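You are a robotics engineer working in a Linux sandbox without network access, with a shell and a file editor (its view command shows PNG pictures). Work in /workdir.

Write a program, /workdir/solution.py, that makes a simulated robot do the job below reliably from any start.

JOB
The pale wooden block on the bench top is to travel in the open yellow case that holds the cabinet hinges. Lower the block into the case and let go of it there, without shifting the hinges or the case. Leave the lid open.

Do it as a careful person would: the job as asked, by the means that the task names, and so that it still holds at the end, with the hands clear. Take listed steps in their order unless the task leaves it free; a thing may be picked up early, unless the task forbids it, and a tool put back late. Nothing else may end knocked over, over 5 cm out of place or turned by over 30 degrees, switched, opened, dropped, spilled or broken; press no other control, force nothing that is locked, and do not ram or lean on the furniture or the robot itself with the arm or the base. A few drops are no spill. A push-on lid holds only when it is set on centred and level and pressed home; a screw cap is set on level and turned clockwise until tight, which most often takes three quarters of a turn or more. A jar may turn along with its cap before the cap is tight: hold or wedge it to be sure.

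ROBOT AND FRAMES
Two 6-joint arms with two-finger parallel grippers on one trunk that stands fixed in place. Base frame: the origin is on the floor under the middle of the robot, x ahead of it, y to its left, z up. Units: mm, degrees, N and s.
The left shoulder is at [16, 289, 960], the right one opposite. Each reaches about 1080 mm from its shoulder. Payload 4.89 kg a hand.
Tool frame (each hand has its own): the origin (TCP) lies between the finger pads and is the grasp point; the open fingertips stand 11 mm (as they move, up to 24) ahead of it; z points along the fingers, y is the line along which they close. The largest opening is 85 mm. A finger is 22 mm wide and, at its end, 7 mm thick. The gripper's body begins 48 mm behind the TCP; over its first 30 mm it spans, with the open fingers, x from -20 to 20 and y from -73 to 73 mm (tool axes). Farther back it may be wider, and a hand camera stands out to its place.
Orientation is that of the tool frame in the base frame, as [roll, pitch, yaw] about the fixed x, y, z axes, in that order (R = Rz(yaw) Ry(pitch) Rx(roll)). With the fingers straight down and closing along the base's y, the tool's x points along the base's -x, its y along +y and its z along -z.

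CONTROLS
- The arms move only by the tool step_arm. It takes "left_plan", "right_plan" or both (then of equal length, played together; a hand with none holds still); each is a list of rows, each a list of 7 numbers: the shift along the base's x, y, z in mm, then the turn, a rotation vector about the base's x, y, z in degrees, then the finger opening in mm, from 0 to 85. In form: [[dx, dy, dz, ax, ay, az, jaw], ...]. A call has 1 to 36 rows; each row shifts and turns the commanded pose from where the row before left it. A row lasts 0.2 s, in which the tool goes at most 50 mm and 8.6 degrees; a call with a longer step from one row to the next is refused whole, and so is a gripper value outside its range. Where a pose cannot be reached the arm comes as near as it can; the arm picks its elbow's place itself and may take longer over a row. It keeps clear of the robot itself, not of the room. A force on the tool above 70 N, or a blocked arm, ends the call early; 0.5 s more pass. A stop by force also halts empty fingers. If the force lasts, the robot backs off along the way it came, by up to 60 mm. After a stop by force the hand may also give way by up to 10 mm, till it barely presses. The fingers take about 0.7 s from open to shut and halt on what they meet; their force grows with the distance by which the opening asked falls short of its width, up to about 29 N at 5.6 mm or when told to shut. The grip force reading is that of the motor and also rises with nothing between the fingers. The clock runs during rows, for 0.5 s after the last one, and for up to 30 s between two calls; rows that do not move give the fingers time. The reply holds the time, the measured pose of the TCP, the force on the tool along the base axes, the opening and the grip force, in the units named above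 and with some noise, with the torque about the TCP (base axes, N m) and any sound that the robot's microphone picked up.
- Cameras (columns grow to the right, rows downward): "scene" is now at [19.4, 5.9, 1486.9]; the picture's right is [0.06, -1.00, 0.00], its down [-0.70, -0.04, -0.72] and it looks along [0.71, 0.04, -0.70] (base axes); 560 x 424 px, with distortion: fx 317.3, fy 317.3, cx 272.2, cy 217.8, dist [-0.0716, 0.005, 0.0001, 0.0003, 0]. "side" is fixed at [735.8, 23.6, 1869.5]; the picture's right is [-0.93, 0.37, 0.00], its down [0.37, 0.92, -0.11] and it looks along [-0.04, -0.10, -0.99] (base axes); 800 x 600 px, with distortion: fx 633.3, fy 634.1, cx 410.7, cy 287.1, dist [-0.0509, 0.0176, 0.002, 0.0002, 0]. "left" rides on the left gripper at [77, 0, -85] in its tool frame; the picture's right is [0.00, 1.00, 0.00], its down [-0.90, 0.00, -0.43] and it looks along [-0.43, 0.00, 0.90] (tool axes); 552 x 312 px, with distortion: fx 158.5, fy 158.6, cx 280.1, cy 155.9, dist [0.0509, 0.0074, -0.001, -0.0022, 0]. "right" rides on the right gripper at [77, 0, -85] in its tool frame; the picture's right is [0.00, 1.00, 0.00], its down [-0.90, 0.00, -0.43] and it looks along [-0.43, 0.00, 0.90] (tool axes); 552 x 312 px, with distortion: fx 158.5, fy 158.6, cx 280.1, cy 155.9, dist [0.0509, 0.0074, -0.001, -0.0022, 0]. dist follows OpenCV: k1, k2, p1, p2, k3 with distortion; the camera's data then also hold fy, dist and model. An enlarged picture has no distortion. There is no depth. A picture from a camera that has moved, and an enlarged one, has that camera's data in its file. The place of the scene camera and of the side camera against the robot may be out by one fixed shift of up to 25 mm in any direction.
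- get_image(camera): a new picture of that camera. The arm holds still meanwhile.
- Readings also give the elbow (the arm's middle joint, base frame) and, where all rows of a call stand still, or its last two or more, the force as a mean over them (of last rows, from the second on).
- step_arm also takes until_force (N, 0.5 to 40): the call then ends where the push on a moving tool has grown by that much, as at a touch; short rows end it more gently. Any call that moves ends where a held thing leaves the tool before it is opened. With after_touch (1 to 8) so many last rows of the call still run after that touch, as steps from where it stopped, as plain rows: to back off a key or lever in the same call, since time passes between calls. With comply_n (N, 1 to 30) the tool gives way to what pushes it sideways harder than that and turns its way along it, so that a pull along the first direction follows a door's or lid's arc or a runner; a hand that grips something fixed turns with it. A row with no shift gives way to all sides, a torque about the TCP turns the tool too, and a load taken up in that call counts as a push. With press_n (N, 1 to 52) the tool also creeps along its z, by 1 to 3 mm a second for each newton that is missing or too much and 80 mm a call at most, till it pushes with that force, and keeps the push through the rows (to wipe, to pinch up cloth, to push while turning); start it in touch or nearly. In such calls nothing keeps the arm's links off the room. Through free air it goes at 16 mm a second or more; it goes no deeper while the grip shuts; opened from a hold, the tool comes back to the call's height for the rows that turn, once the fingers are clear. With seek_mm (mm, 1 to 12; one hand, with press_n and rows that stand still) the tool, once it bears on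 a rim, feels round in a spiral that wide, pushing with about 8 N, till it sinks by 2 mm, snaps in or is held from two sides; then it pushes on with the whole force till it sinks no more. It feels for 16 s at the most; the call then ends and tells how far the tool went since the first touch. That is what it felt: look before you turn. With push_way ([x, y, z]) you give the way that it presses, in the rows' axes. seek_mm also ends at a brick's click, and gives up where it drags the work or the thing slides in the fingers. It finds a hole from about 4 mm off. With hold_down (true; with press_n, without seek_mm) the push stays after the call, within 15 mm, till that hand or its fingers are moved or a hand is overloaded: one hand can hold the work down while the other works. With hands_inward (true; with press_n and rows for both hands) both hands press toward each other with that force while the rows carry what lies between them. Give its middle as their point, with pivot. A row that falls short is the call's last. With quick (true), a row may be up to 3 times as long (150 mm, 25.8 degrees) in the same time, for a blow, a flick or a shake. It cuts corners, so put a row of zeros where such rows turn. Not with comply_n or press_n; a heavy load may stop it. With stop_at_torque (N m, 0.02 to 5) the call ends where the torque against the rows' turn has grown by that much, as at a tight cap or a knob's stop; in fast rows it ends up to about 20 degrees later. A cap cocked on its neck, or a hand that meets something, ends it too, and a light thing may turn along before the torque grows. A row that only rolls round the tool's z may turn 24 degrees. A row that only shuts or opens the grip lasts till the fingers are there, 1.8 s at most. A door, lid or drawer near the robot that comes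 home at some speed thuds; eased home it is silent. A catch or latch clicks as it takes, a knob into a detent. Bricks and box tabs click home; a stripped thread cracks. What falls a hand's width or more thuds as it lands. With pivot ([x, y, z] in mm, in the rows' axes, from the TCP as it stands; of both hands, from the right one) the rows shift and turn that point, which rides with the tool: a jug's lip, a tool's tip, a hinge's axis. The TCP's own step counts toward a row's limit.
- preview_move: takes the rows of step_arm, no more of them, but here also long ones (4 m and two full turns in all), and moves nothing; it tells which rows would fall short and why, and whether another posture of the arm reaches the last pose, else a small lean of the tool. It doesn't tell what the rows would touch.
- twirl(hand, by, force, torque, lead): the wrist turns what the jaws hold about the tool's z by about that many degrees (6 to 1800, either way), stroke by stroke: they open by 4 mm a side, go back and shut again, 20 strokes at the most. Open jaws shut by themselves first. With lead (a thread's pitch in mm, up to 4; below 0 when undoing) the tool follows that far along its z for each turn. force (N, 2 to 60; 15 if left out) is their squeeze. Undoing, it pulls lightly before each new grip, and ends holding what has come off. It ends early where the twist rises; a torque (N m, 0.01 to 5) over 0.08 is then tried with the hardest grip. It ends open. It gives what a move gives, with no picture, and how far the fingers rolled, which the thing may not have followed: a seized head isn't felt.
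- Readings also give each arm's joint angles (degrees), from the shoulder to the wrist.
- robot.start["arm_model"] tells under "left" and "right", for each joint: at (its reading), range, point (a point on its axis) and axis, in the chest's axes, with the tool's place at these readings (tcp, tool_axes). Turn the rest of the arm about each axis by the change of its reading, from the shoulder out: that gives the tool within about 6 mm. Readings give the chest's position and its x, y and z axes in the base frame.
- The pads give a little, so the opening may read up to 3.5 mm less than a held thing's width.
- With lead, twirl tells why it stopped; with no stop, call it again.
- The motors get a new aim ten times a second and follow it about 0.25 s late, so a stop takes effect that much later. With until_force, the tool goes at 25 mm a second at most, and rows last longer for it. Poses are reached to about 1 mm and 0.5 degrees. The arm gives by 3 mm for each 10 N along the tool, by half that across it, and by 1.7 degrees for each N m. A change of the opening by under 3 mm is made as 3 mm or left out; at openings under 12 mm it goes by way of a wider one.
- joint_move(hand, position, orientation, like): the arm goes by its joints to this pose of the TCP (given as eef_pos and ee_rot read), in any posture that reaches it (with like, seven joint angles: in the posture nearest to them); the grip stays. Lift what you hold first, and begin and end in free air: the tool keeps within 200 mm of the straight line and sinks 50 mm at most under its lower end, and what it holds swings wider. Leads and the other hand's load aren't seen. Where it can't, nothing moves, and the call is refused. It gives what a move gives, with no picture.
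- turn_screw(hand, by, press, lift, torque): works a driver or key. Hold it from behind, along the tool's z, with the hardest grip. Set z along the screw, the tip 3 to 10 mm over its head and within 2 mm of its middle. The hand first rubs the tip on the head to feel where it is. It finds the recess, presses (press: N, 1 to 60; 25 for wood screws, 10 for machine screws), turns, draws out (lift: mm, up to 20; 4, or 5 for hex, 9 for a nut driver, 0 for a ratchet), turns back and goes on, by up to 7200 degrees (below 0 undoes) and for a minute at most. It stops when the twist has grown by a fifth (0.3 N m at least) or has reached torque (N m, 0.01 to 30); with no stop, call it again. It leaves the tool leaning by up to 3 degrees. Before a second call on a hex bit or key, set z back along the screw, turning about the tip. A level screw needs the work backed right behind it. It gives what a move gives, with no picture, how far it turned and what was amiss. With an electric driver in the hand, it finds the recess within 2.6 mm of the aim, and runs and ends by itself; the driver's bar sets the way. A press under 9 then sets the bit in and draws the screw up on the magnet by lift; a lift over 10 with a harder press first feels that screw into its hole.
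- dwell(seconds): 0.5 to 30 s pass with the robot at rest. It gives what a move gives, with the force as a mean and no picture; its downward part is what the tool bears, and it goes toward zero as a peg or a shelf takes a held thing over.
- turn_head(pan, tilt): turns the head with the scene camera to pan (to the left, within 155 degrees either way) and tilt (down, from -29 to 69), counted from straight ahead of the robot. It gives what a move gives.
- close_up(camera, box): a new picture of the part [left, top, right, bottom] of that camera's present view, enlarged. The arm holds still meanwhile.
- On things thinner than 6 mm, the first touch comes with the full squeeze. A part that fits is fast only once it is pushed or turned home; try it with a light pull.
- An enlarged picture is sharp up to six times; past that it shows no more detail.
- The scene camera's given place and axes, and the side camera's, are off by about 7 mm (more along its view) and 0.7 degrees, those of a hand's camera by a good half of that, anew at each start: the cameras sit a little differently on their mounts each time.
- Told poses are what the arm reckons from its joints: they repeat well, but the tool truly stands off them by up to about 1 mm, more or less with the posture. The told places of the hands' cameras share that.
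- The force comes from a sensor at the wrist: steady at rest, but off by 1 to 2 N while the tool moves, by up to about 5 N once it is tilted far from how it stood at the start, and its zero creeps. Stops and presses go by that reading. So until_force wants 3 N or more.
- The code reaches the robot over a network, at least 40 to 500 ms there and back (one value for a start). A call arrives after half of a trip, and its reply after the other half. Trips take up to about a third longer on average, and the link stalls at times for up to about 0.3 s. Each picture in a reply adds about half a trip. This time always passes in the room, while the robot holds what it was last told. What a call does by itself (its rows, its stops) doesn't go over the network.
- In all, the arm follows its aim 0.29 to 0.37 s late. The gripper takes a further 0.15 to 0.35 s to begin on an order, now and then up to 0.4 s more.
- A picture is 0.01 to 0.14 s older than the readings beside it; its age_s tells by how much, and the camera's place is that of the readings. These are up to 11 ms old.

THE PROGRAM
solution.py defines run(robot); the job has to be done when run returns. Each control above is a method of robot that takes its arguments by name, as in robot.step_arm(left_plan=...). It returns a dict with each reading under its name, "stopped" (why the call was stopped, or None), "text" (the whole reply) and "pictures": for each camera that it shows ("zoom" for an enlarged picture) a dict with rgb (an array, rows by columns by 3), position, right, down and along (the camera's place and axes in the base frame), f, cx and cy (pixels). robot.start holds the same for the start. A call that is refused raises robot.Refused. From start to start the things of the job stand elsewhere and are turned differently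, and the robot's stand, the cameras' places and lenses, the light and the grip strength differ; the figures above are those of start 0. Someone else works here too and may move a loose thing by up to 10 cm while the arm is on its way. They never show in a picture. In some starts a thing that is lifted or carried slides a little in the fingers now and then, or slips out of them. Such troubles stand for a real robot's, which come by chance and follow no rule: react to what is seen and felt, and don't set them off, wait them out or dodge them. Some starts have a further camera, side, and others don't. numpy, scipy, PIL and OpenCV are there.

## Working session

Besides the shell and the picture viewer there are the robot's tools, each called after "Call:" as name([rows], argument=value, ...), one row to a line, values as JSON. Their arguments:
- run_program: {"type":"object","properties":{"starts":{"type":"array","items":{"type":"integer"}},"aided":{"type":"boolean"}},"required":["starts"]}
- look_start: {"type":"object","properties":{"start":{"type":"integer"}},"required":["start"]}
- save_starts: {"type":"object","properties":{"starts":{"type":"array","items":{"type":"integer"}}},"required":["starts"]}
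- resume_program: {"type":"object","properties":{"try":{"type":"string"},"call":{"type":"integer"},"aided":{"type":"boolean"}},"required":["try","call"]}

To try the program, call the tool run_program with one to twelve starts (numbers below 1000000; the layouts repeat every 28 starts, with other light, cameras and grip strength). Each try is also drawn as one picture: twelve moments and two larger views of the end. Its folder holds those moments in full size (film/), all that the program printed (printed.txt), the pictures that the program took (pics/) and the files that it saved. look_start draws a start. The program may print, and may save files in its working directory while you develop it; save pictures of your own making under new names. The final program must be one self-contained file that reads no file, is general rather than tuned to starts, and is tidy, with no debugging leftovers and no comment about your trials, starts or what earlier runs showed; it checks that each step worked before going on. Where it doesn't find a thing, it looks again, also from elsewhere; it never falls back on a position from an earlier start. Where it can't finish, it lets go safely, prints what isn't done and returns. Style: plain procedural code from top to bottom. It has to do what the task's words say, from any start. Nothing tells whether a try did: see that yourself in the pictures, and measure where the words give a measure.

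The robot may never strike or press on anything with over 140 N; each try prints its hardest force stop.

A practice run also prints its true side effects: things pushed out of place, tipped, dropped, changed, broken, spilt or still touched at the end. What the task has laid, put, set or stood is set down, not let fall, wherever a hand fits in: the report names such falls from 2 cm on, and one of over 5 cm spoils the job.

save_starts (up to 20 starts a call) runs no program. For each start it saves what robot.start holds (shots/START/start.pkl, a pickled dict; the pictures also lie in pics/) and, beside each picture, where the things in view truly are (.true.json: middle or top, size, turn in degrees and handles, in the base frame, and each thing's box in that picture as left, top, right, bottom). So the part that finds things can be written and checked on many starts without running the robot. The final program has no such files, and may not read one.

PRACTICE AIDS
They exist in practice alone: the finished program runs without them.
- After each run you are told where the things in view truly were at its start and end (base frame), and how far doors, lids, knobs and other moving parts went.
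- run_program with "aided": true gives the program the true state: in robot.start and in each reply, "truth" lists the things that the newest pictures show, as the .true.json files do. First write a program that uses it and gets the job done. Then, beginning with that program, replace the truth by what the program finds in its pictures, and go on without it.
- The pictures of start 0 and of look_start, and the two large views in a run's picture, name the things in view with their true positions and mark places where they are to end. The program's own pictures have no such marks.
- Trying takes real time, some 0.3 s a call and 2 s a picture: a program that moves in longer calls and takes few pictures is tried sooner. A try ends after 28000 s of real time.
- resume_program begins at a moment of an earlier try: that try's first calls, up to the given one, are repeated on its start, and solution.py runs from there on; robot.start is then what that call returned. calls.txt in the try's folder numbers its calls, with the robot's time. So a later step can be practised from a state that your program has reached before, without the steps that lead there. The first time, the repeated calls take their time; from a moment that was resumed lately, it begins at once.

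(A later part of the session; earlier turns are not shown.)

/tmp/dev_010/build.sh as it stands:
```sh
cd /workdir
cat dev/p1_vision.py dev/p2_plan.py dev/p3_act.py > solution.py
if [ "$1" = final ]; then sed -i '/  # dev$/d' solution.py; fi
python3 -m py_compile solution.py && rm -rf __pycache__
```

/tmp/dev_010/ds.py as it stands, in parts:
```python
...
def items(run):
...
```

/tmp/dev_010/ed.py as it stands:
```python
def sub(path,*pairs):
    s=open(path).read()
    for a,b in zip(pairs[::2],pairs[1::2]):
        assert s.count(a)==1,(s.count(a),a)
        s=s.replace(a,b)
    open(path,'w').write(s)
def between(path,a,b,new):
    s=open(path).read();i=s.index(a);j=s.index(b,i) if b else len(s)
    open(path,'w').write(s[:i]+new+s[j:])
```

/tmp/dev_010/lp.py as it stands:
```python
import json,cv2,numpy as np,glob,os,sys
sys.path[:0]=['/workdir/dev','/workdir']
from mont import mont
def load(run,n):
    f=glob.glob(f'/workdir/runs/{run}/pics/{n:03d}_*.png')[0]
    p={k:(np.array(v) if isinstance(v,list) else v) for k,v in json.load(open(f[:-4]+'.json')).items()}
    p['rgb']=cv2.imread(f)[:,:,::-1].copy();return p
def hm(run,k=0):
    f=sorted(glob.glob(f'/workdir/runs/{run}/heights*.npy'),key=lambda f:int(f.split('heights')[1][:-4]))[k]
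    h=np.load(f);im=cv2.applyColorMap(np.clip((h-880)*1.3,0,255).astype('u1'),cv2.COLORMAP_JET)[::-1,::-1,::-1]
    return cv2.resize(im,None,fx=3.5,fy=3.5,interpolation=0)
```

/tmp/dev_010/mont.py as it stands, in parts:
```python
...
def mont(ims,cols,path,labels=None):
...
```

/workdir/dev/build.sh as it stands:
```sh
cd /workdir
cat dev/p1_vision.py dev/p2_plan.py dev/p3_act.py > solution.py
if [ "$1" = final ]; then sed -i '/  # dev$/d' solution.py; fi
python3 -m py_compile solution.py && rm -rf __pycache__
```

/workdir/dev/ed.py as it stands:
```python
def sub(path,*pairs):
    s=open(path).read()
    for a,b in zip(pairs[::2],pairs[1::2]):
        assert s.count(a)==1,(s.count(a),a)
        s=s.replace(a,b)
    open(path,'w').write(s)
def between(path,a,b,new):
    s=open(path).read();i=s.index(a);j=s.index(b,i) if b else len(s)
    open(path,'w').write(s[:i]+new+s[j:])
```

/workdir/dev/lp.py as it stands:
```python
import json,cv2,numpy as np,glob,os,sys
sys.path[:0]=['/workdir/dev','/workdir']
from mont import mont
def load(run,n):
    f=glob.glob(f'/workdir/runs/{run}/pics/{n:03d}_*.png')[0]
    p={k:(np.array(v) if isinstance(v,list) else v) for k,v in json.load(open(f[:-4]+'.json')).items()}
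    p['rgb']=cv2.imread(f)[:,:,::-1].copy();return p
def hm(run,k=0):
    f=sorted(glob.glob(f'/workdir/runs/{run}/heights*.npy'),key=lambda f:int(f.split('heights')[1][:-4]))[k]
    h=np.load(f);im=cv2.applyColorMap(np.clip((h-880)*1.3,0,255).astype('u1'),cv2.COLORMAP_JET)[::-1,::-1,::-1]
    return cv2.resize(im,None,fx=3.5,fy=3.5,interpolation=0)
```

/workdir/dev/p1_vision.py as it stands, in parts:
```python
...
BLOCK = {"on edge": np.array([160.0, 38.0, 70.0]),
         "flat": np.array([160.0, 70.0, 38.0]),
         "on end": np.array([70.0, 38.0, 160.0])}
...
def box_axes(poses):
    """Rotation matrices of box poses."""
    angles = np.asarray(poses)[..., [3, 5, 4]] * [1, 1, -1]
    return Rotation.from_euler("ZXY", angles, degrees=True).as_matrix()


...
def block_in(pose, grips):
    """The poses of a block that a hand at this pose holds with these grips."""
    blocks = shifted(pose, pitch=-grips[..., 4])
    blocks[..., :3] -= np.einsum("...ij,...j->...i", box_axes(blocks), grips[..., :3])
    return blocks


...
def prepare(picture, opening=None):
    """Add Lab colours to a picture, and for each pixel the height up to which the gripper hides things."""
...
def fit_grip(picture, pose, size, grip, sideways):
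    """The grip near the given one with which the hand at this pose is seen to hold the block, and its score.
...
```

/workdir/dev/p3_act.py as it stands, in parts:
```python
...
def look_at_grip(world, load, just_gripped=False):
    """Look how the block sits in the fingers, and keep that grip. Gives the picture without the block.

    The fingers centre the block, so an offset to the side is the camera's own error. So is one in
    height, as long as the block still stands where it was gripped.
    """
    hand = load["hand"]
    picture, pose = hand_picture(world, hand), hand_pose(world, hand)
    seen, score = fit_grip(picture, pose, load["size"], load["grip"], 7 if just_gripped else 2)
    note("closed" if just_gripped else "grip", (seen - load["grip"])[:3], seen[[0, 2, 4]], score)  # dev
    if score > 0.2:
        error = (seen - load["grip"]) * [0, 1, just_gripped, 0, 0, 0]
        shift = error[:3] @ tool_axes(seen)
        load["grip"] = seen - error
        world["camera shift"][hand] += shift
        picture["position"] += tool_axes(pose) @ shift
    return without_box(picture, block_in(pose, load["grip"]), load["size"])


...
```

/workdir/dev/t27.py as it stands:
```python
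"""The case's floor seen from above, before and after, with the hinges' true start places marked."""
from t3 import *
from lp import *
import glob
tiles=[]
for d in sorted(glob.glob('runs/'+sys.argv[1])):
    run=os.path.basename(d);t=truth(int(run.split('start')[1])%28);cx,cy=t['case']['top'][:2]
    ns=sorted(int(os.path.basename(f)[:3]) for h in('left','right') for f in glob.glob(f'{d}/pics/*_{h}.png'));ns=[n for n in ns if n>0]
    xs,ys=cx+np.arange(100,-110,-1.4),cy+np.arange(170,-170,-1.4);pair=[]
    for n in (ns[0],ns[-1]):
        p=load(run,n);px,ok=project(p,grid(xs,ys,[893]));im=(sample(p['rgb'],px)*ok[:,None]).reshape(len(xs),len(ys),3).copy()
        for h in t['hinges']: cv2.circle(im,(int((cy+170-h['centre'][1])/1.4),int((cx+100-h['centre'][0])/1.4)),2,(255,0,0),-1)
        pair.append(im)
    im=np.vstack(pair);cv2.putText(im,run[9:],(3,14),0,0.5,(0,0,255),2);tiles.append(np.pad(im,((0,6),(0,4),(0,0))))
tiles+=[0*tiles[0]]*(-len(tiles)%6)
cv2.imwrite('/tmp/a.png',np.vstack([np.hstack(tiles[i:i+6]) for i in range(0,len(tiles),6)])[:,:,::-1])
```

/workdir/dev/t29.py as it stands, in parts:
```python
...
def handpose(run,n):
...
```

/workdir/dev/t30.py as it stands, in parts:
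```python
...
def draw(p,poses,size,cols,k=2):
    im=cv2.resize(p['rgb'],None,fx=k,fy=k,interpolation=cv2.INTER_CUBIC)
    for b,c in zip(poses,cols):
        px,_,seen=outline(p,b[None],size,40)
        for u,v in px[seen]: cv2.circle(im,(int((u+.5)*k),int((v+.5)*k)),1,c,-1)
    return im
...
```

Call:
run_program(starts=[2848,2876,2842,2852,2838,2853,2833,2854,2835,2828,2843,2832])

```text
start 2848: the program ran to its end; ended at 66 s after 28 calls; force stops 0; side effects: none; picture: runs/020_start2848/film.png
truly, at the start (base frame, mm): cleat block middle [777.0, 294.0, 915.0], turned -141.0 degrees; hinge case top [860.0, -6.0, 885.0], turned -90.0 degrees; hinge case left latch middle [704.0, 107.0, 930.0], turned to 60.0 degrees (shut 0.0, open 60.0); vise handle middle [545.0, 550.0, 942.0], turned to 0.0 degrees (shut 0.0, open 2700.0); vise jaw middle [678.0, 550.0, 953.0], slid to 0.0 (shut 0.0, open 45.0)
truly, at the end (base frame, mm): cleat block middle [797.0, 29.0, 920.0], turned -90.0 degrees; hinge case top [860.0, -6.0, 885.0], turned -90.0 degrees; vise handle middle [545.0, 550.0, 942.0], turned to 0.0 degrees (shut 0.0, open 2700.0); vise jaw middle [678.0, 550.0, 953.0], slid to 0.0 (shut 0.0, open 45.0)
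truly, parts that move: hinge case left latch turns from 0 (shut) to 60 (open) degrees: 60 at the start, 60 to 60 on the way, 60 at the end; vise handle turns from 0 (shut) to 2700 (open) degrees: 0 at the start, 0 to 0 on the way, 0 at the end; vise jaw slides from 0 (shut) to 45 (open) mm: 0 at the start, 0 to 0 on the way, 0 at the end; hinge case lid turns from 0 (shut) to 100 (open) degrees: 100 at the start, 100 to 100 on the way, 100 at the end; palm sander switch turns from -24 (shut) to 24 (open) degrees: -24 at the start, -24 to -24 on the way, -24 at the end; hinge case right latch turns from 0 (shut) to 60 (open) degrees: 60 at the start, 60 to 60 on the way, 60 at the end; sander pad turns from 0 (shut) to 360 (open) degrees: 0 at the start, 0 to 0 on the way, 0 at the end
Done: the block is in the case, beside the hinges.

start 2876: the program ran to its end; ended at 63 s after 28 calls; force stops 0; side effects: none; picture: runs/020_start2876/film.png
truly, at the start (base frame, mm): cleat block middle [777.0, 294.0, 915.0], turned -141.0 degrees; hinge case top [860.0, -6.0, 885.0], turned -90.0 degrees; hinge case left latch middle [704.0, 107.0, 930.0], turned to 60.0 degrees (shut 0.0, open 60.0); hinge case right latch middle [704.0, -119.0, 930.0], turned to 60.0 degrees (shut 0.0, open 60.0); vise handle middle [545.0, 550.0, 942.0], turned to 0.0 degrees (shut 0.0, open 2700.0); vise jaw middle [678.0, 550.0, 953.0], slid to 0.0 (shut 0.0, open 45.0)
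truly, at the end (base frame, mm): cleat block middle [799.0, 28.0, 920.0], turned -89.0 degrees; hinge case top [860.0, -6.0, 885.0], turned -90.0 degrees; vise handle middle [545.0, 550.0, 942.0], turned to 0.0 degrees (shut 0.0, open 2700.0); vise jaw middle [678.0, 550.0, 953.0], slid to 0.0 (shut 0.0, open 45.0)
truly, parts that move: hinge case left latch turns from 0 (shut) to 60 (open) degrees: 60 at the start, 60 to 60 on the way, 60 at the end; hinge case right latch turns from 0 (shut) to 60 (open) degrees: 60 at the start, 60 to 60 on the way, 60 at the end; vise handle turns from 0 (shut) to 2700 (open) degrees: 0 at the start, 0 to 0 on the way, 0 at the end; vise jaw slides from 0 (shut) to 45 (open) mm: 0 at the start, 0 to 0 on the way, 0 at the end; hinge case lid turns from 0 (shut) to 100 (open) degrees: 100 at the start, 100 to 100 on the way, 100 at the end; sander pad turns from 0 (shut) to 360 (open) degrees: 0 at the start, 0 to 0 on the way, 0 at the end; palm sander switch turns from -24 (shut) to 24 (open) degrees: -24 at the start, -24 to -24 on the way, -24 at the end
Done: the block is in the case, beside the hinges.

start 2842: the program ran to its end; ended at 67 s after 28 calls; force stops 0; side effects: none; picture: runs/020_start2842/film.png
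truly, at the start (base frame, mm): cleat block middle [658.0, 179.0, 915.0], turned 163.0 degrees; hinge case top [860.0, -78.0, 885.0], turned -90.0 degrees; hinge case right latch middle [704.0, -191.0, 930.0], turned to 60.0 degrees (shut 0.0, open 60.0); hinge case left latch middle [704.0, 35.0, 930.0], turned to 60.0 degrees (shut 0.0, open 60.0); vise handle middle [545.0, 450.0, 942.0], turned to 0.0 degrees (shut 0.0, open 2700.0)
truly, at the end (base frame, mm): cleat block middle [802.0, -62.0, 920.0], turned -89.0 degrees; hinge case top [860.0, -78.0, 885.0], turned -90.0 degrees; vise handle middle [545.0, 450.0, 942.0], turned to 0.0 degrees (shut 0.0, open 2700.0); vise jaw middle [678.0, 450.0, 953.0], slid to 0.0 (shut 0.0, open 45.0)
truly, parts that move: hinge case right latch turns from 0 (shut) to 60 (open) degrees: 60 at the start, 60 to 60 on the way, 60 at the end; hinge case left latch turns from 0 (shut) to 60 (open) degrees: 60 at the start, 60 to 60 on the way, 60 at the end; vise handle turns from 0 (shut) to 2700 (open) degrees: 0 at the start, 0 to 0 on the way, 0 at the end; vise jaw slides from 0 (shut) to 45 (open) mm: 0 at the start, 0 to 0 on the way, 0 at the end; hinge case lid turns from 0 (shut) to 100 (open) degrees: 100 at the start, 100 to 100 on the way, 100 at the end; palm sander switch turns from -24 (shut) to 24 (open) degrees: -24 at the start, -24 to -24 on the way, -24 at the end; sander pad turns from 0 (shut) to 360 (open) degrees: 0 at the start, 0 to 0 on the way, 0 at the end
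Done: the block is in the case, beside the hinges.

start 2852: the program ran to its end; ended at 63 s after 28 calls; force stops 0; side effects: none; picture: runs/020_start2852/film.png
truly, at the start (base frame, mm): cleat block middle [656.0, 343.0, 915.0], turned -149.0 degrees; hinge case top [860.0, 24.0, 885.0], turned -90.0 degrees; vise handle middle [545.0, 550.0, 942.0], turned to 0.0 degrees (shut 0.0, open 2700.0); vise jaw middle [678.0, 550.0, 953.0], slid to 0.0 (shut 0.0, open 45.0); hinge case right latch middle [704.0, -89.0, 930.0], turned to 60.0 degrees (shut 0.0, open 60.0); hinge case left latch middle [704.0, 137.0, 930.0], turned to 60.0 degrees (shut 0.0, open 60.0)
truly, at the end (base frame, mm): cleat block middle [804.0, 52.0, 920.0], turned 90.0 degrees; hinge case top [860.0, 24.0, 885.0], turned -90.0 degrees; vise handle middle [545.0, 550.0, 942.0], turned to 0.0 degrees (shut 0.0, open 2700.0); vise jaw middle [678.0, 550.0, 953.0], slid to 0.0 (shut 0.0, open 45.0)
truly, parts that move: vise handle turns from 0 (shut) to 2700 (open) degrees: 0 at the start, 0 to 0 on the way, 0 at the end; vise jaw slides from 0 (shut) to 45 (open) mm: 0 at the start, 0 to 0 on the way, 0 at the end; hinge case right latch turns from 0 (shut) to 60 (open) degrees: 60 at the start, 60 to 60 on the way, 60 at the end; hinge case left latch turns from 0 (shut) to 60 (open) degrees: 60 at the start, 60 to 60 on the way, 60 at the end; hinge case lid turns from 0 (shut) to 100 (open) degrees: 100 at the start, 100 to 100 on the way, 100 at the end; sander pad turns from 0 (shut) to 360 (open) degrees: 0 at the start, 0 to 0 on the way, 0 at the end; palm sander switch turns from -24 (shut) to 24 (open) degrees: -24 at the start, -24 to -24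 on the way, -24 at the end
Done: the block is in the case, beside the hinges.

start 2838: the program ran to its end; ended at 74 s after 31 calls; force stops 0; side effects: none; picture: runs/020_start2838/film.png
truly, at the start (base frame, mm): cleat block middle [683.0, 361.0, 915.0], turned -108.0 degrees; hinge case top [858.0, -150.0, 885.0], turned -90.0 degrees; hinge case right latch middle [702.0, -263.0, 930.0], turned to 60.0 degrees (shut 0.0, open 60.0)
truly, at the end (base frame, mm): cleat block middle [800.0, -116.0, 920.0], turned 90.0 degrees; hinge case top [858.0, -150.0, 885.0], turned -90.0 degrees; vise handle middle [595.0, 550.0, 942.0], turned to 0.0 degrees (shut 0.0, open 2700.0)
truly, parts that move: hinge case right latch turns from 0 (shut) to 60 (open) degrees: 60 at the start, 60 to 60 on the way, 60 at the end; vise handle turns from 0 (shut) to 2700 (open) degrees: 0 at the start, 0 to 0 on the way, 0 at the end; vise jaw slides from 0 (shut) to 45 (open) mm: 0 at the start, 0 to 0 on the way, 0 at the end; hinge case left latch turns from 0 (shut) to 60 (open) degrees: 60 at the start, 60 to 60 on the way, 60 at the end; hinge case lid turns from 0 (shut) to 100 (open) degrees: 100 at the start, 100 to 100 on the way, 100 at the end; palm sander switch turns from -24 (shut) to 24 (open) degrees: -24 at the start, -24 to -24 on the way, -24 at the end; sander pad turns from 0 (shut) to 360 (open) degrees: 0 at the start, 0 to 0 on the way, 0 at the end
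Done: the block is in the case, beside the hinges.

start 2853: the program ran to its end; ended at 67 s after 28 calls; force stops 0; side effects: none; picture: runs/020_start2853/film.png
truly, at the start (base frame, mm): cleat block middle [916.0, 371.0, 915.0], turned -98.0 degrees; hinge case top [960.0, -20.0, 885.0], turned -90.0 degrees; vise handle middle [645.0, 550.0, 942.0], turned to 0.0 degrees (shut 0.0, open 2700.0); vise jaw middle [778.0, 550.0, 953.0], slid to 0.0 (shut 0.0, open 45.0)
truly, at the end (base frame, mm): cleat block middle [912.0, 12.0, 920.0], turned 90.0 degrees; hinge case top [960.0, -20.0, 885.0], turned -90.0 degrees; vise handle middle [645.0, 550.0, 942.0], turned to 0.0 degrees (shut 0.0, open 2700.0)
truly, parts that move: vise handle turns from 0 (shut) to 2700 (open) degrees: 0 at the start, 0 to 0 on the way, 0 at the end; vise jaw slides from 0 (shut) to 45 (open) mm: 0 at the start, 0 to 0 on the way, 0 at the end; hinge case left latch turns from 0 (shut) to 60 (open) degrees: 60 at the start, 60 to 60 on the way, 60 at the end; hinge case lid turns from 0 (shut) to 100 (open) degrees: 100 at the start, 100 to 100 on the way, 100 at the end; palm sander switch turns from -24 (shut) to 24 (open) degrees: -24 at the start, -24 to -24 on the way, -24 at the end; hinge case right latch turns from 0 (shut) to 60 (open) degrees: 60 at the start, 60 to 60 on the way, 60 at the end; sander pad turns from 0 (shut) to 360 (open) degrees: 0 at the start, 0 to 0 on the way, 0 at the end
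Done: the block is in the case, beside the hinges.

start 2833: the program ran to its end; ended at 123 s after 50 calls; force stops 0; side effects: none; picture: runs/020_start2833/film.png
truly, at the start (base frame, mm): cleat block middle [933.0, 255.0, 915.0], turned -136.0 degrees; hinge case top [960.0, -110.0, 885.0], turned -90.0 degrees; vise handle middle [645.0, 500.0, 942.0], turned to 0.0 degrees (shut 0.0, open 2700.0); vise jaw middle [778.0, 500.0, 953.0], slid to 0.0 (shut 0.0, open 45.0); hinge case left latch middle [804.0, 3.0, 930.0], turned to 60.0 degrees (shut 0.0, open 60.0)
truly, at the end (base frame, mm): cleat block middle [913.0, -141.0, 920.0], turned -90.0 degrees; hinge case top [960.0, -110.0, 885.0], turned -90.0 degrees; vise handle middle [645.0, 500.0, 942.0], turned to 0.0 degrees (shut 0.0, open 2700.0)
truly, parts that move: vise handle turns from 0 (shut) to 2700 (open) degrees: 0 at the start, 0 to 0 on the way, 0 at the end; vise jaw slides from 0 (shut) to 45 (open) mm: 0 at the start, 0 to 0 on the way, 0 at the end; hinge case left latch turns from 0 (shut) to 60 (open) degrees: 60 at the start, 60 to 60 on the way, 60 at the end; hinge case lid turns from 0 (shut) to 100 (open) degrees: 100 at the start, 100 to 100 on the way, 100 at the end; palm sander switch turns from -24 (shut) to 24 (open) degrees: -24 at the start, -24 to -24 on the way, -24 at the end; hinge case right latch turns from 0 (shut) to 60 (open) degrees: 60 at the start, 60 to 60 on the way, 60 at the end; sander pad turns from 0 (shut) to 360 (open) degrees: 0 at the start, 0 to 0 on the way, 0 at the end
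Done: the block is in the case, beside the hinges.

start 2854: the program ran to its end; ended at 120 s after 49 calls; force stops 0; side effects: none; picture: runs/020_start2854/film.png
truly, at the start (base frame, mm): cleat block middle [953.0, 188.0, 915.0], turned -94.0 degrees; hinge case top [960.0, -199.0, 885.0], turned -90.0 degrees; vise handle middle [645.0, 450.0, 942.0], turned to 0.0 degrees (shut 0.0, open 2700.0)
truly, at the end (base frame, mm): cleat block middle [905.0, -230.0, 920.0], turned 90.0 degrees; hinge case top [960.0, -199.0, 885.0], turned -90.0 degrees; vise handle middle [645.0, 450.0, 942.0], turned to 0.0 degrees (shut 0.0, open 2700.0)
truly, parts that move: vise handle turns from 0 (shut) to 2700 (open) degrees: 0 at the start, 0 to 0 on the way, 0 at the end; hinge case right latch turns from 0 (shut) to 60 (open) degrees: 60 at the start, 60 to 60 on the way, 60 at the end; hinge case lid turns from 0 (shut) to 100 (open) degrees: 100 at the start, 100 to 100 on the way, 100 at the end; hinge case left latch turns from 0 (shut) to 60 (open) degrees: 60 at the start, 60 to 60 on the way, 60 at the end; nailer safety nose slides from 0 (shut) to 5 (open) mm: -0 at the start, -0 to -0 on the way, -0 at the end; brad nailer trigger slides from 0 (shut) to 7 (open) mm: -0 at the start, -0 to -0 on the way, -0 at the end; vise jaw slides from 0 (shut) to 45 (open) mm: 0 at the start, 0 to 0 on the way, 0 at the end; palm sander switch turns from -24 (shut) to 24 (open) degrees: -24 at the start, -24 to -24 on the way, -24 at the end
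Done: the block is in the case, beside the hinges.

start 2835: the program ran to its end; ended at 66 s after 29 calls; force stops 0; side effects: none; picture: runs/020_start2835/film.png
truly, at the start (base frame, mm): cleat block middle [882.0, 267.0, 915.0], turned 83.0 degrees; hinge case top [874.0, -250.0, 885.0], turned -90.0 degrees; vise handle middle [595.0, 450.0, 942.0], turned to 0.0 degrees (shut 0.0, open 2700.0); hinge case right latch middle [718.0, -363.0, 930.0], turned to 60.0 degrees (shut 0.0, open 60.0); hinge case left latch middle [718.0, -137.0, 930.0], turned to 60.0 degrees (shut 0.0, open 60.0); vise jaw middle [728.0, 450.0, 953.0], slid to 0.0 (shut 0.0, open 45.0)
truly, at the end (base frame, mm): cleat block middle [826.0, -217.0, 920.0], turned -90.0 degrees; hinge case top [874.0, -250.0, 885.0], turned -90.0 degrees; vise handle middle [595.0, 450.0, 942.0], turned to 0.0 degrees (shut 0.0, open 2700.0)
truly, parts that move: vise handle turns from 0 (shut) to 2700 (open) degrees: 0 at the start, 0 to 0 on the way, 0 at the end; hinge case right latch turns from 0 (shut) to 60 (open) degrees: 60 at the start, 60 to 60 on the way, 60 at the end; hinge case left latch turns from 0 (shut) to 60 (open) degrees: 60 at the start, 60 to 60 on the way, 60 at the end; vise jaw slides from 0 (shut) to 45 (open) mm: 0 at the start, 0 to 0 on the way, 0 at the end; hinge case lid turns from 0 (shut) to 100 (open) degrees: 100 at the start, 100 to 100 on the way, 100 at the end; palm sander switch turns from -24 (shut) to 24 (open) degrees: -24 at the start, -24 to -24 on the way, -24 at the end; sander pad turns from 0 (shut) to 360 (open) degrees: 0 at the start, 0 to 0 on the way, 0 at the end
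Done: the block is in the case, beside the hinges.

start 2828: the program ran to its end; ended at 60 s after 28 calls; force stops 0; side effects: none; picture: runs/020_start2828/film.png
truly, at the start (base frame, mm): cleat block middle [765.0, 166.0, 915.0], turned 68.0 degrees; hinge case top [910.0, -175.0, 885.0], turned -90.0 degrees
truly, at the end (base frame, mm): cleat block middle [862.0, -142.0, 920.0], turned 90.0 degrees; hinge case top [910.0, -175.0, 885.0], turned -90.0 degrees; vise handle middle [595.0, 450.0, 942.0], turned to 0.0 degrees (shut 0.0, open 2700.0)
truly, parts that move: vise handle turns from 0 (shut) to 2700 (open) degrees: 0 at the start, 0 to 0 on the way, 0 at the end; hinge case left latch turns from 0 (shut) to 60 (open) degrees: 60 at the start, 60 to 60 on the way, 60 at the end; hinge case lid turns from 0 (shut) to 100 (open) degrees: 100 at the start, 100 to 100 on the way, 100 at the end; palm sander switch turns from -24 (shut) to 24 (open) degrees: -24 at the start, -24 to -24 on the way, -24 at the end; hinge case right latch turns from 0 (shut) to 60 (open) degrees: 60 at the start, 60 to 60 on the way, 60 at the end; sander pad turns from 0 (shut) to 360 (open) degrees: 0 at the start, 0 to 0 on the way, 0 at the end; vise jaw slides from 0 (shut) to 45 (open) mm: 0 at the start, 0 to 0 on the way, 0 at the end
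Done: the block is in the case, beside the hinges.

start 2843: the program ran to its end; ended at 69 s after 31 calls; force stops 0; side effects: none; picture: runs/020_start2843/film.png
truly, at the start (base frame, mm): cleat block middle [702.0, 61.0, 915.0], turned -51.0 degrees; hinge case top [811.0, -250.0, 885.0], turned -90.0 degrees; hinge case right latch middle [655.0, -363.0, 930.0], turned to 60.0 degrees (shut 0.0, open 60.0); hinge case left latch middle [655.0, -137.0, 930.0], turned to 60.0 degrees (shut 0.0, open 60.0); hinge case middle [788.0, -250.0, 922.0], turned -90.0 degrees; cabinet hinge middle [839.0, -362.0, 895.0], turned -92.0 degrees; cabinet hinge middle [842.0, -290.0, 895.0], turned -91.0 degrees; vise handle middle [595.0, 450.0, 942.0], turned to 0.0 degrees (shut 0.0, open 2700.0); cabinet hinge middle [842.0, -211.0, 895.0], turned -88.0 degrees
truly, at the end (base frame, mm): cleat block middle [753.0, -237.0, 920.0], turned 91.0 degrees; hinge case top [811.0, -250.0, 885.0], turned -90.0 degrees; vise handle middle [595.0, 450.0, 942.0], turned to 0.0 degrees (shut 0.0, open 2700.0)
truly, parts that move: hinge case right latch turns from 0 (shut) to 60 (open) degrees: 60 at the start, 60 to 60 on the way, 60 at the end; hinge case left latch turns from 0 (shut) to 60 (open) degrees: 60 at the start, 60 to 60 on the way, 60 at the end; vise handle turns from 0 (shut) to 2700 (open) degrees: 0 at the start, 0 to 0 on the way, 0 at the end; hinge case lid turns from 0 (shut) to 100 (open) degrees: 100 at the start, 100 to 100 on the way, 100 at the end; palm sander switch turns from -24 (shut) to 24 (open) degrees: -24 at the start, -24 to -24 on the way, -24 at the end; sander pad turns from 0 (shut) to 360 (open)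 degrees: 0 at the start, 0 to 0 on the way, 0 at the end; vise jaw slides from 0 (shut) to 45 (open) mm: 0 at the start, 0 to 0 on the way, 0 at the end
Done: the block is in the case, beside the hinges.

start 2832: the program ran to its end; ended at 61 s after 29 calls; force stops 0; side effects: none; picture: runs/020_start2832/film.png
truly, at the start (base frame, mm): cleat block middle [736.0, 294.0, 915.0], turned -56.0 degrees; hinge case top [860.0, -11.0, 885.0], turned -90.0 degrees; hinge case left latch middle [704.0, 102.0, 930.0], turned to 60.0 degrees (shut 0.0, open 60.0)
truly, at the end (base frame, mm): cleat block middle [803.0, 29.0, 920.0], turned 89.0 degrees; hinge case top [860.0, -11.0, 885.0], turned -90.0 degrees; vise handle middle [545.0, 550.0, 942.0], turned to 0.0 degrees (shut 0.0, open 2700.0); vise jaw middle [678.0, 550.0, 953.0], slid to 0.0 (shut 0.0, open 45.0)
truly, parts that move: hinge case left latch turns from 0 (shut) to 60 (open) degrees: 60 at the start, 60 to 60 on the way, 60 at the end; vise handle turns from 0 (shut) to 2700 (open) degrees: 0 at the start, 0 to 0 on the way, 0 at the end; vise jaw slides from 0 (shut) to 45 (open) mm: 0 at the start, 0 to 0 on the way, 0 at the end; hinge case lid turns from 0 (shut) to 100 (open) degrees: 100 at the start, 100 to 100 on the way, 100 at the end; hinge case right latch turns from 0 (shut) to 60 (open) degrees: 60 at the start, 60 to 60 on the way, 60 at the end; palm sander switch turns from -24 (shut) to 24 (open) degrees: -24 at the start, -24 to -24 on the way, -24 at the end; sander pad turns from 0 (shut) to 360 (open) degrees: 0 at the start, 0 to 0 on the way, 0 at the end
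Done: the block is in the case, beside the hinges.
```

```bash
cd /workdir; for d in runs/020*; do echo "== $d"; grep -h -E "^(hover|low|closed|grip|case held|set down|check)" $d/log.txt | tr '\n' '|' | sed 's/ 0\. 0\. *\]/]/g'; echo; done; python3 dev/t27.py '020*'
```

```text
== runs/020_start2828
hover [771.5 169. 915. 68.] 0.68|low [0.7 0.8 0. ] 0.50 0.60|closed [-3.5 -4. 7.5] [-3.5 33.5 40. ] 0.48|grip [-0.2 0. 0.5] [-3.8 26.5 40. ] 0.52|case held [-6. -0.2 0.1] 0.86 [-6. -0.2 0.1] 0.86|grip [ 0.5 0.5 -1. ] [-3.2 25.5 40. ] 0.49|set down True hand 0.40 gap 1.41|check [-1.5 0.5 0. ] 0.39 0.26|
== runs/020_start2832
hover [734.5 292.5 915. 124.] 0.85|low [1.4 0.3 0. ] 0.00 0.85|closed [-0.5 -1.7 -1. ] [-0.5 25. 15. ] 0.42|grip [ 1. -2.8 12. ] [ 0.5 38. 15. ] 0.47|case held [-6.5 10.2 0.2] 0.80 [-6.5 10.2 0.2] 0.80|grip [0.8 0.3 8.5] [ 1.2 46.5 15. ] 0.48|set down True hand 11.20 gap 2.70|check [0.5 0.5 0. ] 0.57 0.28|
== runs/020_start2833
hover [935.5 257.5 915. 44.] 0.77|low [-1.1 0.3 0. ] 0.00 0.68|closed [ 2.2 -0.6 -3.5] [ 2.2 22.5 30. ] 0.45|grip [-0.8 0.5 6. ] [ 1.5 32. 30. ] 0.45|grip [ 0.8 -0.2 1.5] [ 2.2 33.5 30. ] 0.49|set down True hand 1.10 gap -0.40|hover [880.6 144.7 915. 0.5] 0.83|low [-0. -0.5 0. ] 0.00 0.67|closed [-1.2 1.7 2.5] [-1.2 28.5 35. ] 0.45|grip [-4. 0.2 7.5] [-5.2 33.5 35. ] 0.50|case held [-1.8 10.5 -0.3] 0.79 [-1.8 10.5 -0.3] 0.79|grip [ 2.2 -0.2 0.5] [-3. 34. 35.] 0.47|set down True hand -1.60 gap -2.11|check [-0.5 -0. 0. ] 0.49 0.17|
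== runs/020_start2835
hover [880.5 268.5 915. 83.5] 0.75|low [-0.5 -0.1 0. ] 0.00 0.59|closed [-2.5 -1.3 6. ] [-2.5 32. 40. ] 0.46|grip [ 0.8 -2.2 5. ] [-1.8 31. 40. ] 0.48|case held [-6. -0.8 0.1] 0.88 [-6. -0.8 0.1] 0.88|grip [1.2 0.6 0.5] [-0.5 31.5 40. ] 0.47|set down True hand 1.00 gap 0.50|check [-2. -0. 0.] 0.39 0.31|
== runs/020_start2838
hover [682. 362.5 915. 71.] 0.85|low [ 0.2 -0.5 0. ] 0.50 0.74|closed [-0.8 -1.3 2. ] [-0.8 28. 20. ] 0.50|grip [ 2.8 -2. 0. ] [ 2. 26. 20.] 0.51|case held [-4. 8.2 0.1] 0.71 [-4. 8.2 0.1] 0.71|grip [-0.8 0.2 1. ] [ 1.2 27. 20. ] 0.54|set down True hand 0.90 gap -0.10|check [-1.] 0.59 0.26|
== runs/020_start2842
hover [653.5 179.5 915. 162.] 0.74|low [-2.4 0.8 0. ] 1.00 0.66|closed [ 0.8 -2.2 5. ] [ 0.8 31. 15. ] 0.49|grip [ 2.5 -1.3 0.5] [ 3.2 26.5 15. ] 0.45|case held [-0.5 -7.5 0.6] 0.79 [-0.5 -7.5 0.6] 0.79|grip [-0.5 0.8 0. ] [ 2.8 26.5 15. ] 0.45|set down True hand -0.50 gap -0.50|check [0.] 0.43 0.19|
== runs/020_start2843
hover [701. 53.5 915. 129.5] 0.74|low [-1.8 0.2 0. ] 0.00 0.77|closed [-0.8 -5.3 8. ] [-0.8 34. 20. ] 0.54|grip [ 2. -1.6 6.5] [ 1.2 32.5 20. ] 0.54|case held [-12.5 -17.2 -0.2] 0.63 [-13. -92.2 -0.4] 0.57|grip [-0.2 0.2 0.5] [ 1. 33. 20.] 0.56|case held [ 0.5 -12.2 0.7] 0.68 [ 0.5 -12.2 0.7] 0.68|grip [ 0.2 -0.3 5. ] [ 1.2 38. 20. ] 0.56|set down True hand 2.90 gap -2.10|check [-1.5 -1.5 0. ] 0.57 0.23|
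== runs/020_start2848
hover [773. 288.5 915. 39.] 0.69|low [ 1.8 -0.2 0. ] 0.50 0.55|closed [ 2.8 -1.3 11.5] [ 2.8 37.5 0. ] 0.37|grip [-0.5 1.2 0.5] [ 2.2 26.5 0. ] 0.36|case held [0. 7.5 0.1] 0.84 [0. 7.5 0.1] 0.84|grip [ 1.8 -0.3 1. ] [ 4. 27.5 0. ] 0.32|set down True hand -0.20 gap -1.20|check [ 1.5 -0.5 0. ] 0.35 0.18|
== runs/020_start2852
hover [659.5 349. 915. 30.5] 0.83|low [-0.4 0.3 0. ] 0.00 0.74|closed [-1. -3.2 1. ] [-1. 27. 15.] 0.42|grip [ 0.2 -1.7 1. ] [-0.8 27. 15. ] 0.46|case held [-6.2 -3.5 -0.1] 0.87 [-6.2 -3.5 -0.1] 0.87|grip [0. 0. 0.5] [-0.8 27.5 15. ] 0.43|set down True hand 0.20 gap -0.30|check [-2. 0.5 0. ] 0.47 0.19|
== runs/020_start2853
hover [914. 363. 915. 81.] 0.66|low [-0.5 -0.1 0. ] 0.00 0.58|closed [-5.8 0. 11.5] [-5.8 37.5 40. ] 0.53|grip [-0.8 -1.6 10.5] [-6.5 36.5 40. ] 0.48|case held [-2. -0.5 0.4] 0.85 [-2. -0.5 0.4] 0.85|grip [ 0.8 -0.4 0. ] [-5.8 36.5 40. ] 0.47|set down True hand 2.90 gap 2.88|check [-2.] 0.42 0.18|
== runs/020_start2854
hover [956. 188.5 915. 86.5] 0.80|low [0.4 1. 0. ] 0.50 0.57|closed [-2.2 -2.3 5. ] [-2.2 31. 40. ] 0.44|grip [ 0.5 -1.6 0. ] [-1.8 26. 40. ] 0.50|grip [ 0.2 -0.6 -0.5] [-1.5 25.5 40. ] 0.48|set down True hand -0.30 gap 0.20|hover [877.4 98.2 915. 44.5] 0.55|low [-2.8 -0. 0. ] 0.50 0.74|closed [ 0.5 -1.3 12.5] [ 0.5 38.5 20. ] 0.46|grip [ 0. 0.3 10.5] [ 0.5 36.5 20. ] 0.40|case held [1.2 0.2 0.3] 0.76 [1.2 0.2 0.3] 0.76|grip [-0.5 0.2 -0.5] [ 0. 36. 20.] 0.40|set down True hand 2.30 gap 2.80|check [-3. -0. 0.] 0.38 0.19|
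== runs/020_start2876
hover [780.5 294. 915. 40.] 0.82|low [1. 0.4 0. ] 0.00 0.81|closed [ 1.8 -1.4 5. ] [ 1.8 31. 5. ] 0.43|grip [-0.2 0.7 -0.5] [ 1.5 25.5 5. ] 0.43|case held [-2.2 8.2 0.4] 0.78 [-2.2 8.2 0.4] 0.78|grip [-0.8 0. 1.5] [ 0.8 27. 5. ] 0.42|set down True hand 0.90 gap -0.60|check [0. 0.5 0. ] 0.47 0.20|
```

View /tmp/a.png

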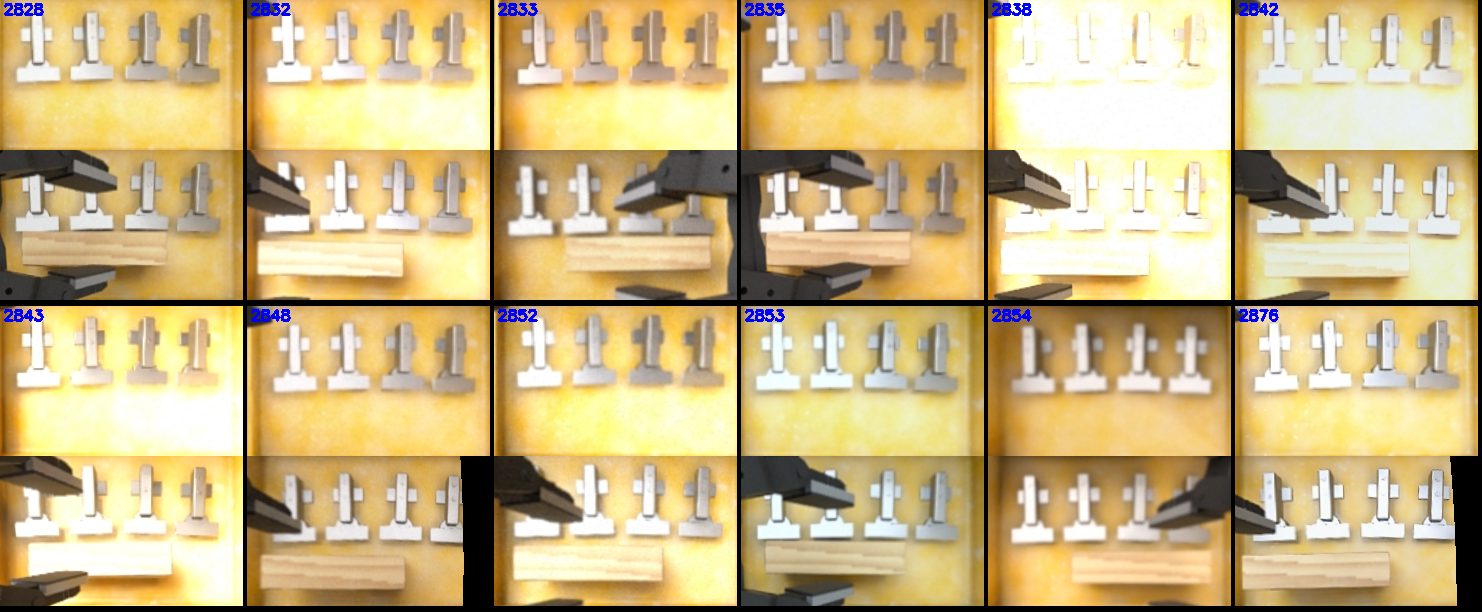

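```bash
cd /workdir; cat > dev/t34.py <<'EOF'
from t30 import *
from ds import items
size=BLOCK['on edge'];ims=[]
for run in sys.argv[1:]:
    for it in items(run):
        if it['kind'] not in('closed','grip'): continue
        p,pose=handpose(run,it['n']);q=prepare(p,36);g=np.array([0,0,26,0,round(pose[4]/5)*5,0.])
        seen,sc=fit_grip(q,pose,size,g,7)
        d=(pose[:3]-it['pose'][:3])@box_axes(pose*[1,1,1,1,0,0])
        print(run,it['kind'],'alone',(seen-g)[:3].round(1),round(sc,2),'picture pose - reply pose',d.round(1),((pose-it['pose']+180)%360-180)[3:].round(1),'age',p['age_s'],'w',it['width'],'|',it['line'][:28])
        ims.append(draw(dict(q,hidden=q['hidden_by_palm']),block_in(pose,seen[None]),size,[(255,0,0)])[:,360:760])
mont(ims[:9],5,'/tmp/a.png',list(range(9)))
EOF
python3 dev/t34.py 020_start2832 020_start2835 020_start2838 020_start2852 020_start2853 020_start2828
```

```text
020_start2832 closed alone [-0.5 -2.8 -0.5] 0.42 picture pose - reply pose [ 0.1 -1.2  0.1] [-0.1  0.  -0.1] age 0.053 w 38.1 | closed [-0.5 -1.7 -1. ] [-0.
020_start2832 grip alone [ 0.2 -3.2 11.5] 0.47 picture pose - reply pose [-0.5  1.3  1. ] [0.1 0.1 0.2] age 0.043 w 38.1 | grip [ 1. -2.8 12. ] [ 0.5 3
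020_start2832 grip alone [ 0.5 -3.  19.5] 0.48 picture pose - reply pose [-0.9  1.1  0.4] [0.1 0.1 0.1] age 0.037 w 38.1 | grip [0.8 0.3 8.5] [ 1.2 46.
020_start2835 closed alone [-1.2 -1.8  5.5] 0.46 picture pose - reply pose [ 0.7 -0.6  0.1] [ 0.1  0.1 -0. ] age 0.126 w 38.1 | closed [-2.5 -1.3 6. ] [-2.5
020_start2835 grip alone [-2.  -2.2 10.5] 0.48 picture pose - reply pose [-0.1  1.3 -0.1] [0.1 0.  0.1] age 0.112 w 38.1 | grip [ 0.8 -2.2 5. ] [-1.8 3
020_start2835 grip alone [-0.8 -2.  11.5] 0.47 picture pose - reply pose [-0.4  0.9  0.1] [ 0.1 -0.   0.1] age 0.136 w 38.1 | grip [1.2 0.6 0.5] [-0.5 31.
020_start2838 closed alone [ 0.5 -2.   2.5] 0.5 picture pose - reply pose [ 1.3 -0.6  0.2] [ 0.1  0.2 -0.1] age 0.027 w 38.0 | closed [-0.8 -1.3 2. ] [-0.8
020_start2838 grip alone [ 1.5 -2.3  2. ] 0.51 picture pose - reply pose [-0.6  1.1  0. ] [ 0.   0.2 -0. ] age 0.032 w 38.0 | grip [ 2.8 -2. 0. ] [ 2. 26.
020_start2838 grip alone [ 0.8 -2.2  3.5] 0.54 picture pose - reply pose [-0.4  0.9  0.2] [0.  0.2 0. ] age 0.025 w 38.0 | grip [-0.8 0.2 1. ] [ 1.2 27
020_start2852 closed alone [-0.5 -4.2  2. ] 0.42 picture pose - reply pose [ 0.8 -0.9 -0. ] [ 0.  -0.  -0.1] age 0.029 w 38.1 | closed [-1. -3.2 1. ] [-1. 2
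020_start2852 grip alone [ 0.5 -4.4  2. ] 0.46 picture pose - reply pose [ 1.2  0.5 -0.1] [ 0.  -0.  -0.1] age 0.049 w 38.1 | grip [ 0.2 -1.7 1. ] [-0.8 2
020_start2852 grip alone [ 0.2 -4.4  3. ] 0.43 picture pose - reply pose [ 1.2  0.4 -0. ] [ 0.  -0.  -0.1] age 0.03 w 38.1 | grip [0. 0. 0.5] [-0.8 27.5 
020_start2853 closed alone [-5.8 -1.  11.5] 0.53 picture pose - reply pose [-0.1 -0.9  0.3] [-0.1 -0.   0. ] age 0.037 w 38.0 | closed [-5.8 0. 11.5] [-5.8 
020_start2853 grip alone [-6.2 -1.2 21. ] 0.48 picture pose - reply pose [ 0.1  0.5 -0.6] [-0.1 -0.2 -0. ] age 0.018 w 38.0 | grip [-0.8 -1.6 10.5] [-6.5 
020_start2853 grip alone [-5.2 -1.3 22.5] 0.47 picture pose - reply pose [0.5 0.9 0.4] [-0.  -0.1 -0. ] age 0.026 w 38.0 | grip [ 0.8 -0.4 0. ] [-5.8 3
020_start2828 closed alone [-2.5 -3.6  7.5] 0.48 picture pose - reply pose [0.9 0.3 0.1] [0.1 0.  0. ] age 0.112 w 37.9 | closed [-3.5 -4. 7.5] [-3.5 
020_start2828 grip alone [-2.5 -3.7  7.5] 0.52 picture pose - reply pose [0.8 0.3 0.1] [0.1 0.1 0. ] age 0.107 w 37.9 | grip [-0.2 0. 0.5] [-3.8 26.
020_start2828 grip alone [-2.8 -3.6  8. ] 0.49 picture pose - reply pose [ 1.  -0.1  0.2] [0.  0.1 0. ] age 0.119 w 37.9 | grip [ 0.5 0.5 -1. ] [-3.2 2
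```

```bash
cd /workdir; python3 - <<'EOF'
import sys;sys.path[:0]=['dev']
from ed import *
sub('dev/p3_act.py','7 if just_gripped else 2)','7 if just_gripped else 3)')
EOF
sh dev/build.sh; cat > dev/t35.py <<'EOF'
from t29 import *
out=[]
for d in sorted(glob.glob('runs/0*')):
    run=os.path.basename(d)
    if int(run[:3])<8 or run[:3]=='015' or 'Done' not in open(d+'/printed.txt').read(): continue
    ns=sorted(int(os.path.basename(f)[:3]) for h in('left','right') for f in glob.glob(f'{d}/pics/*_{h}.png'));ns=[n for n in ns if n>0]
    p,pose=handpose(run,ns[-2]);out.append((round(pose[2]-946,1),round(pose[4]),run,ns[-2]))
out.sort(reverse=True);print(len(out));print([float(o[0]) for o in out]);print(out[:8])
mont([load(o[2],o[3])['rgb'][90:,130:430] for o in out[:6]],3,'/tmp/a.png',[o[0] for o in out[:6]])
im=cv2.imread('/tmp/a.png');cv2.imwrite('/tmp/a.png',cv2.resize(im,None,fx=1.6,fy=1.6,interpolation=cv2.INTER_CUBIC))
EOF
python3 dev/t35.py
```

```text
95
[23.6, 22.6, 19.8, 15.5, 14.1, 13.8, 13.0, 12.8, 12.5, 12.1, 9.9, 9.7, 9.6, 9.4, 9.3, 9.1, 9.0, 8.4, 8.1, 8.0, 7.5, 7.4, 7.1, 6.3, 6.1, 6.1, 5.9, 5.8, 5.7, 5.5, 5.4, 5.4, 5.2, 5.1, 4.5, 4.5, 4.4, 4.4, 4.4, 4.3, 4.3, 3.8, 3.8, 3.3, 3.2, 3.2, 1.9, 1.7, 1.3, 1.2, 1.2, 1.1, 1.1, 1.1, 1.1, 1.1, 1.0, 1.0, 1.0, 0.9, 0.9, 0.8, 0.8, 0.8, 0.7, 0.6, 0.6, 0.6, 0.6, 0.5, 0.5, 0.5, 0.4, 0.4, 0.4, 0.4, 0.4, 0.3, 0.3, 0.3, 0.3, 0.3, 0.2, 0.2, 0.1, 0.1, 0.1, -0.0, -0.2, -0.2, -0.5, -0.5, -0.6, -0.6, -0.9]
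[(np.float64(23.6), 15, '020_start2832', 32), (np.float64(22.6), 30, '014_start150', 34), (np.float64(19.8), 15, '016_start2814', 33), (np.float64(15.5), 40, '012_start56', 130), (np.float64(14.1), 35, '011_start53', 37), (np.float64(13.8), 40, '020_start2853', 32), (np.float64(13.0), 30, '018_start2821', 33), (np.float64(12.8), 20, '020_start2854', 60)]
```

View /tmp/a.png

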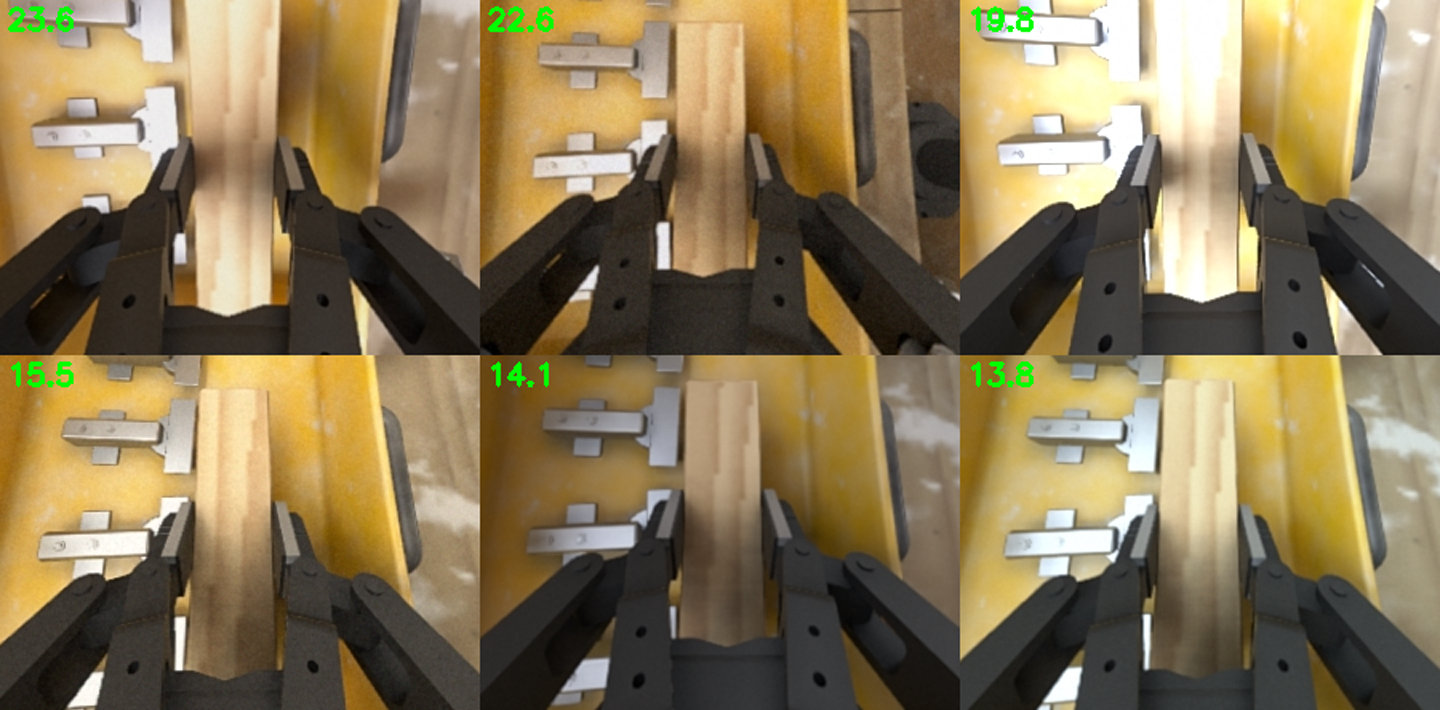

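```bash
cd /workdir; sh dev/build.sh final; cp solution.py dev/final_candidate.py; md5sum solution.py; wc -l solution.py; awk 'length>120' solution.py | wc -l; grep -n -E "note\(|# dev|open\(|np\.save|truth" solution.py; python3 -m pyflakes solution.py 2>&1 | head; diff runs/018_start2820/solution.py solution.py
```

```text
5200b0d3c62e1b9530f731707f1d1d44  solution.py
1022 solution.py
0
python3.13: No module named pyflakes
351,352c351,355
< def fit_grip(picture, pose, size, grip):
<     """The grip near the given one with which the hand at this pose is seen to hold the block, and its score."""
---
> def fit_grip(picture, pose, size, grip, sideways):
>     """The grip near the given one with which the hand at this pose is seen to hold the block, and its score.
> 
>     The search is in small steps, as the block is close to the camera and its grain can pass for an edge.
>     """
354,357c357,361
<     rough, fine = box_scorer(picture, size, 2.0, 40), box_scorer(picture, size, 1.0, 40)
<     grips = grip + grid(span(12, 3), span(6, 1.5), 6 + span(21, 3), [0], [0], [0])
<     best = grips[np.argmax(rough(block_in(pose, grips)))]
<     return climb(lambda trials: fine(block_in(pose, trials)), best, np.diag([1.5, 0.6, 2, 0, 0, 0])[:3], 3)
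---
>     rough, fine = box_scorer(picture, size, 2.0, 20), box_scorer(picture, size, 1.0, 40)
>     changes = grid(span(12, 1), span(sideways, 1), 6 + span(22, 2), [0], [0], [0])
>     scores = rough(block_in(pose, grip + changes)) - np.linalg.norm(changes, axis=1) / 600
>     best = grip + changes[np.argmax(scores)]
>     return climb(lambda trials: fine(block_in(pose, trials)), best, np.diag([1.0, 0.6, 2, 0, 0, 0])[:3], 3)
820c824
<     seen, score = fit_grip(picture, pose, load["size"], load["grip"])
---
>     seen, score = fit_grip(picture, pose, load["size"], load["grip"], 7 if just_gripped else 3)
1003a1008
>         world["camera shift"][load["hand"]] = np.zeros(3)
```

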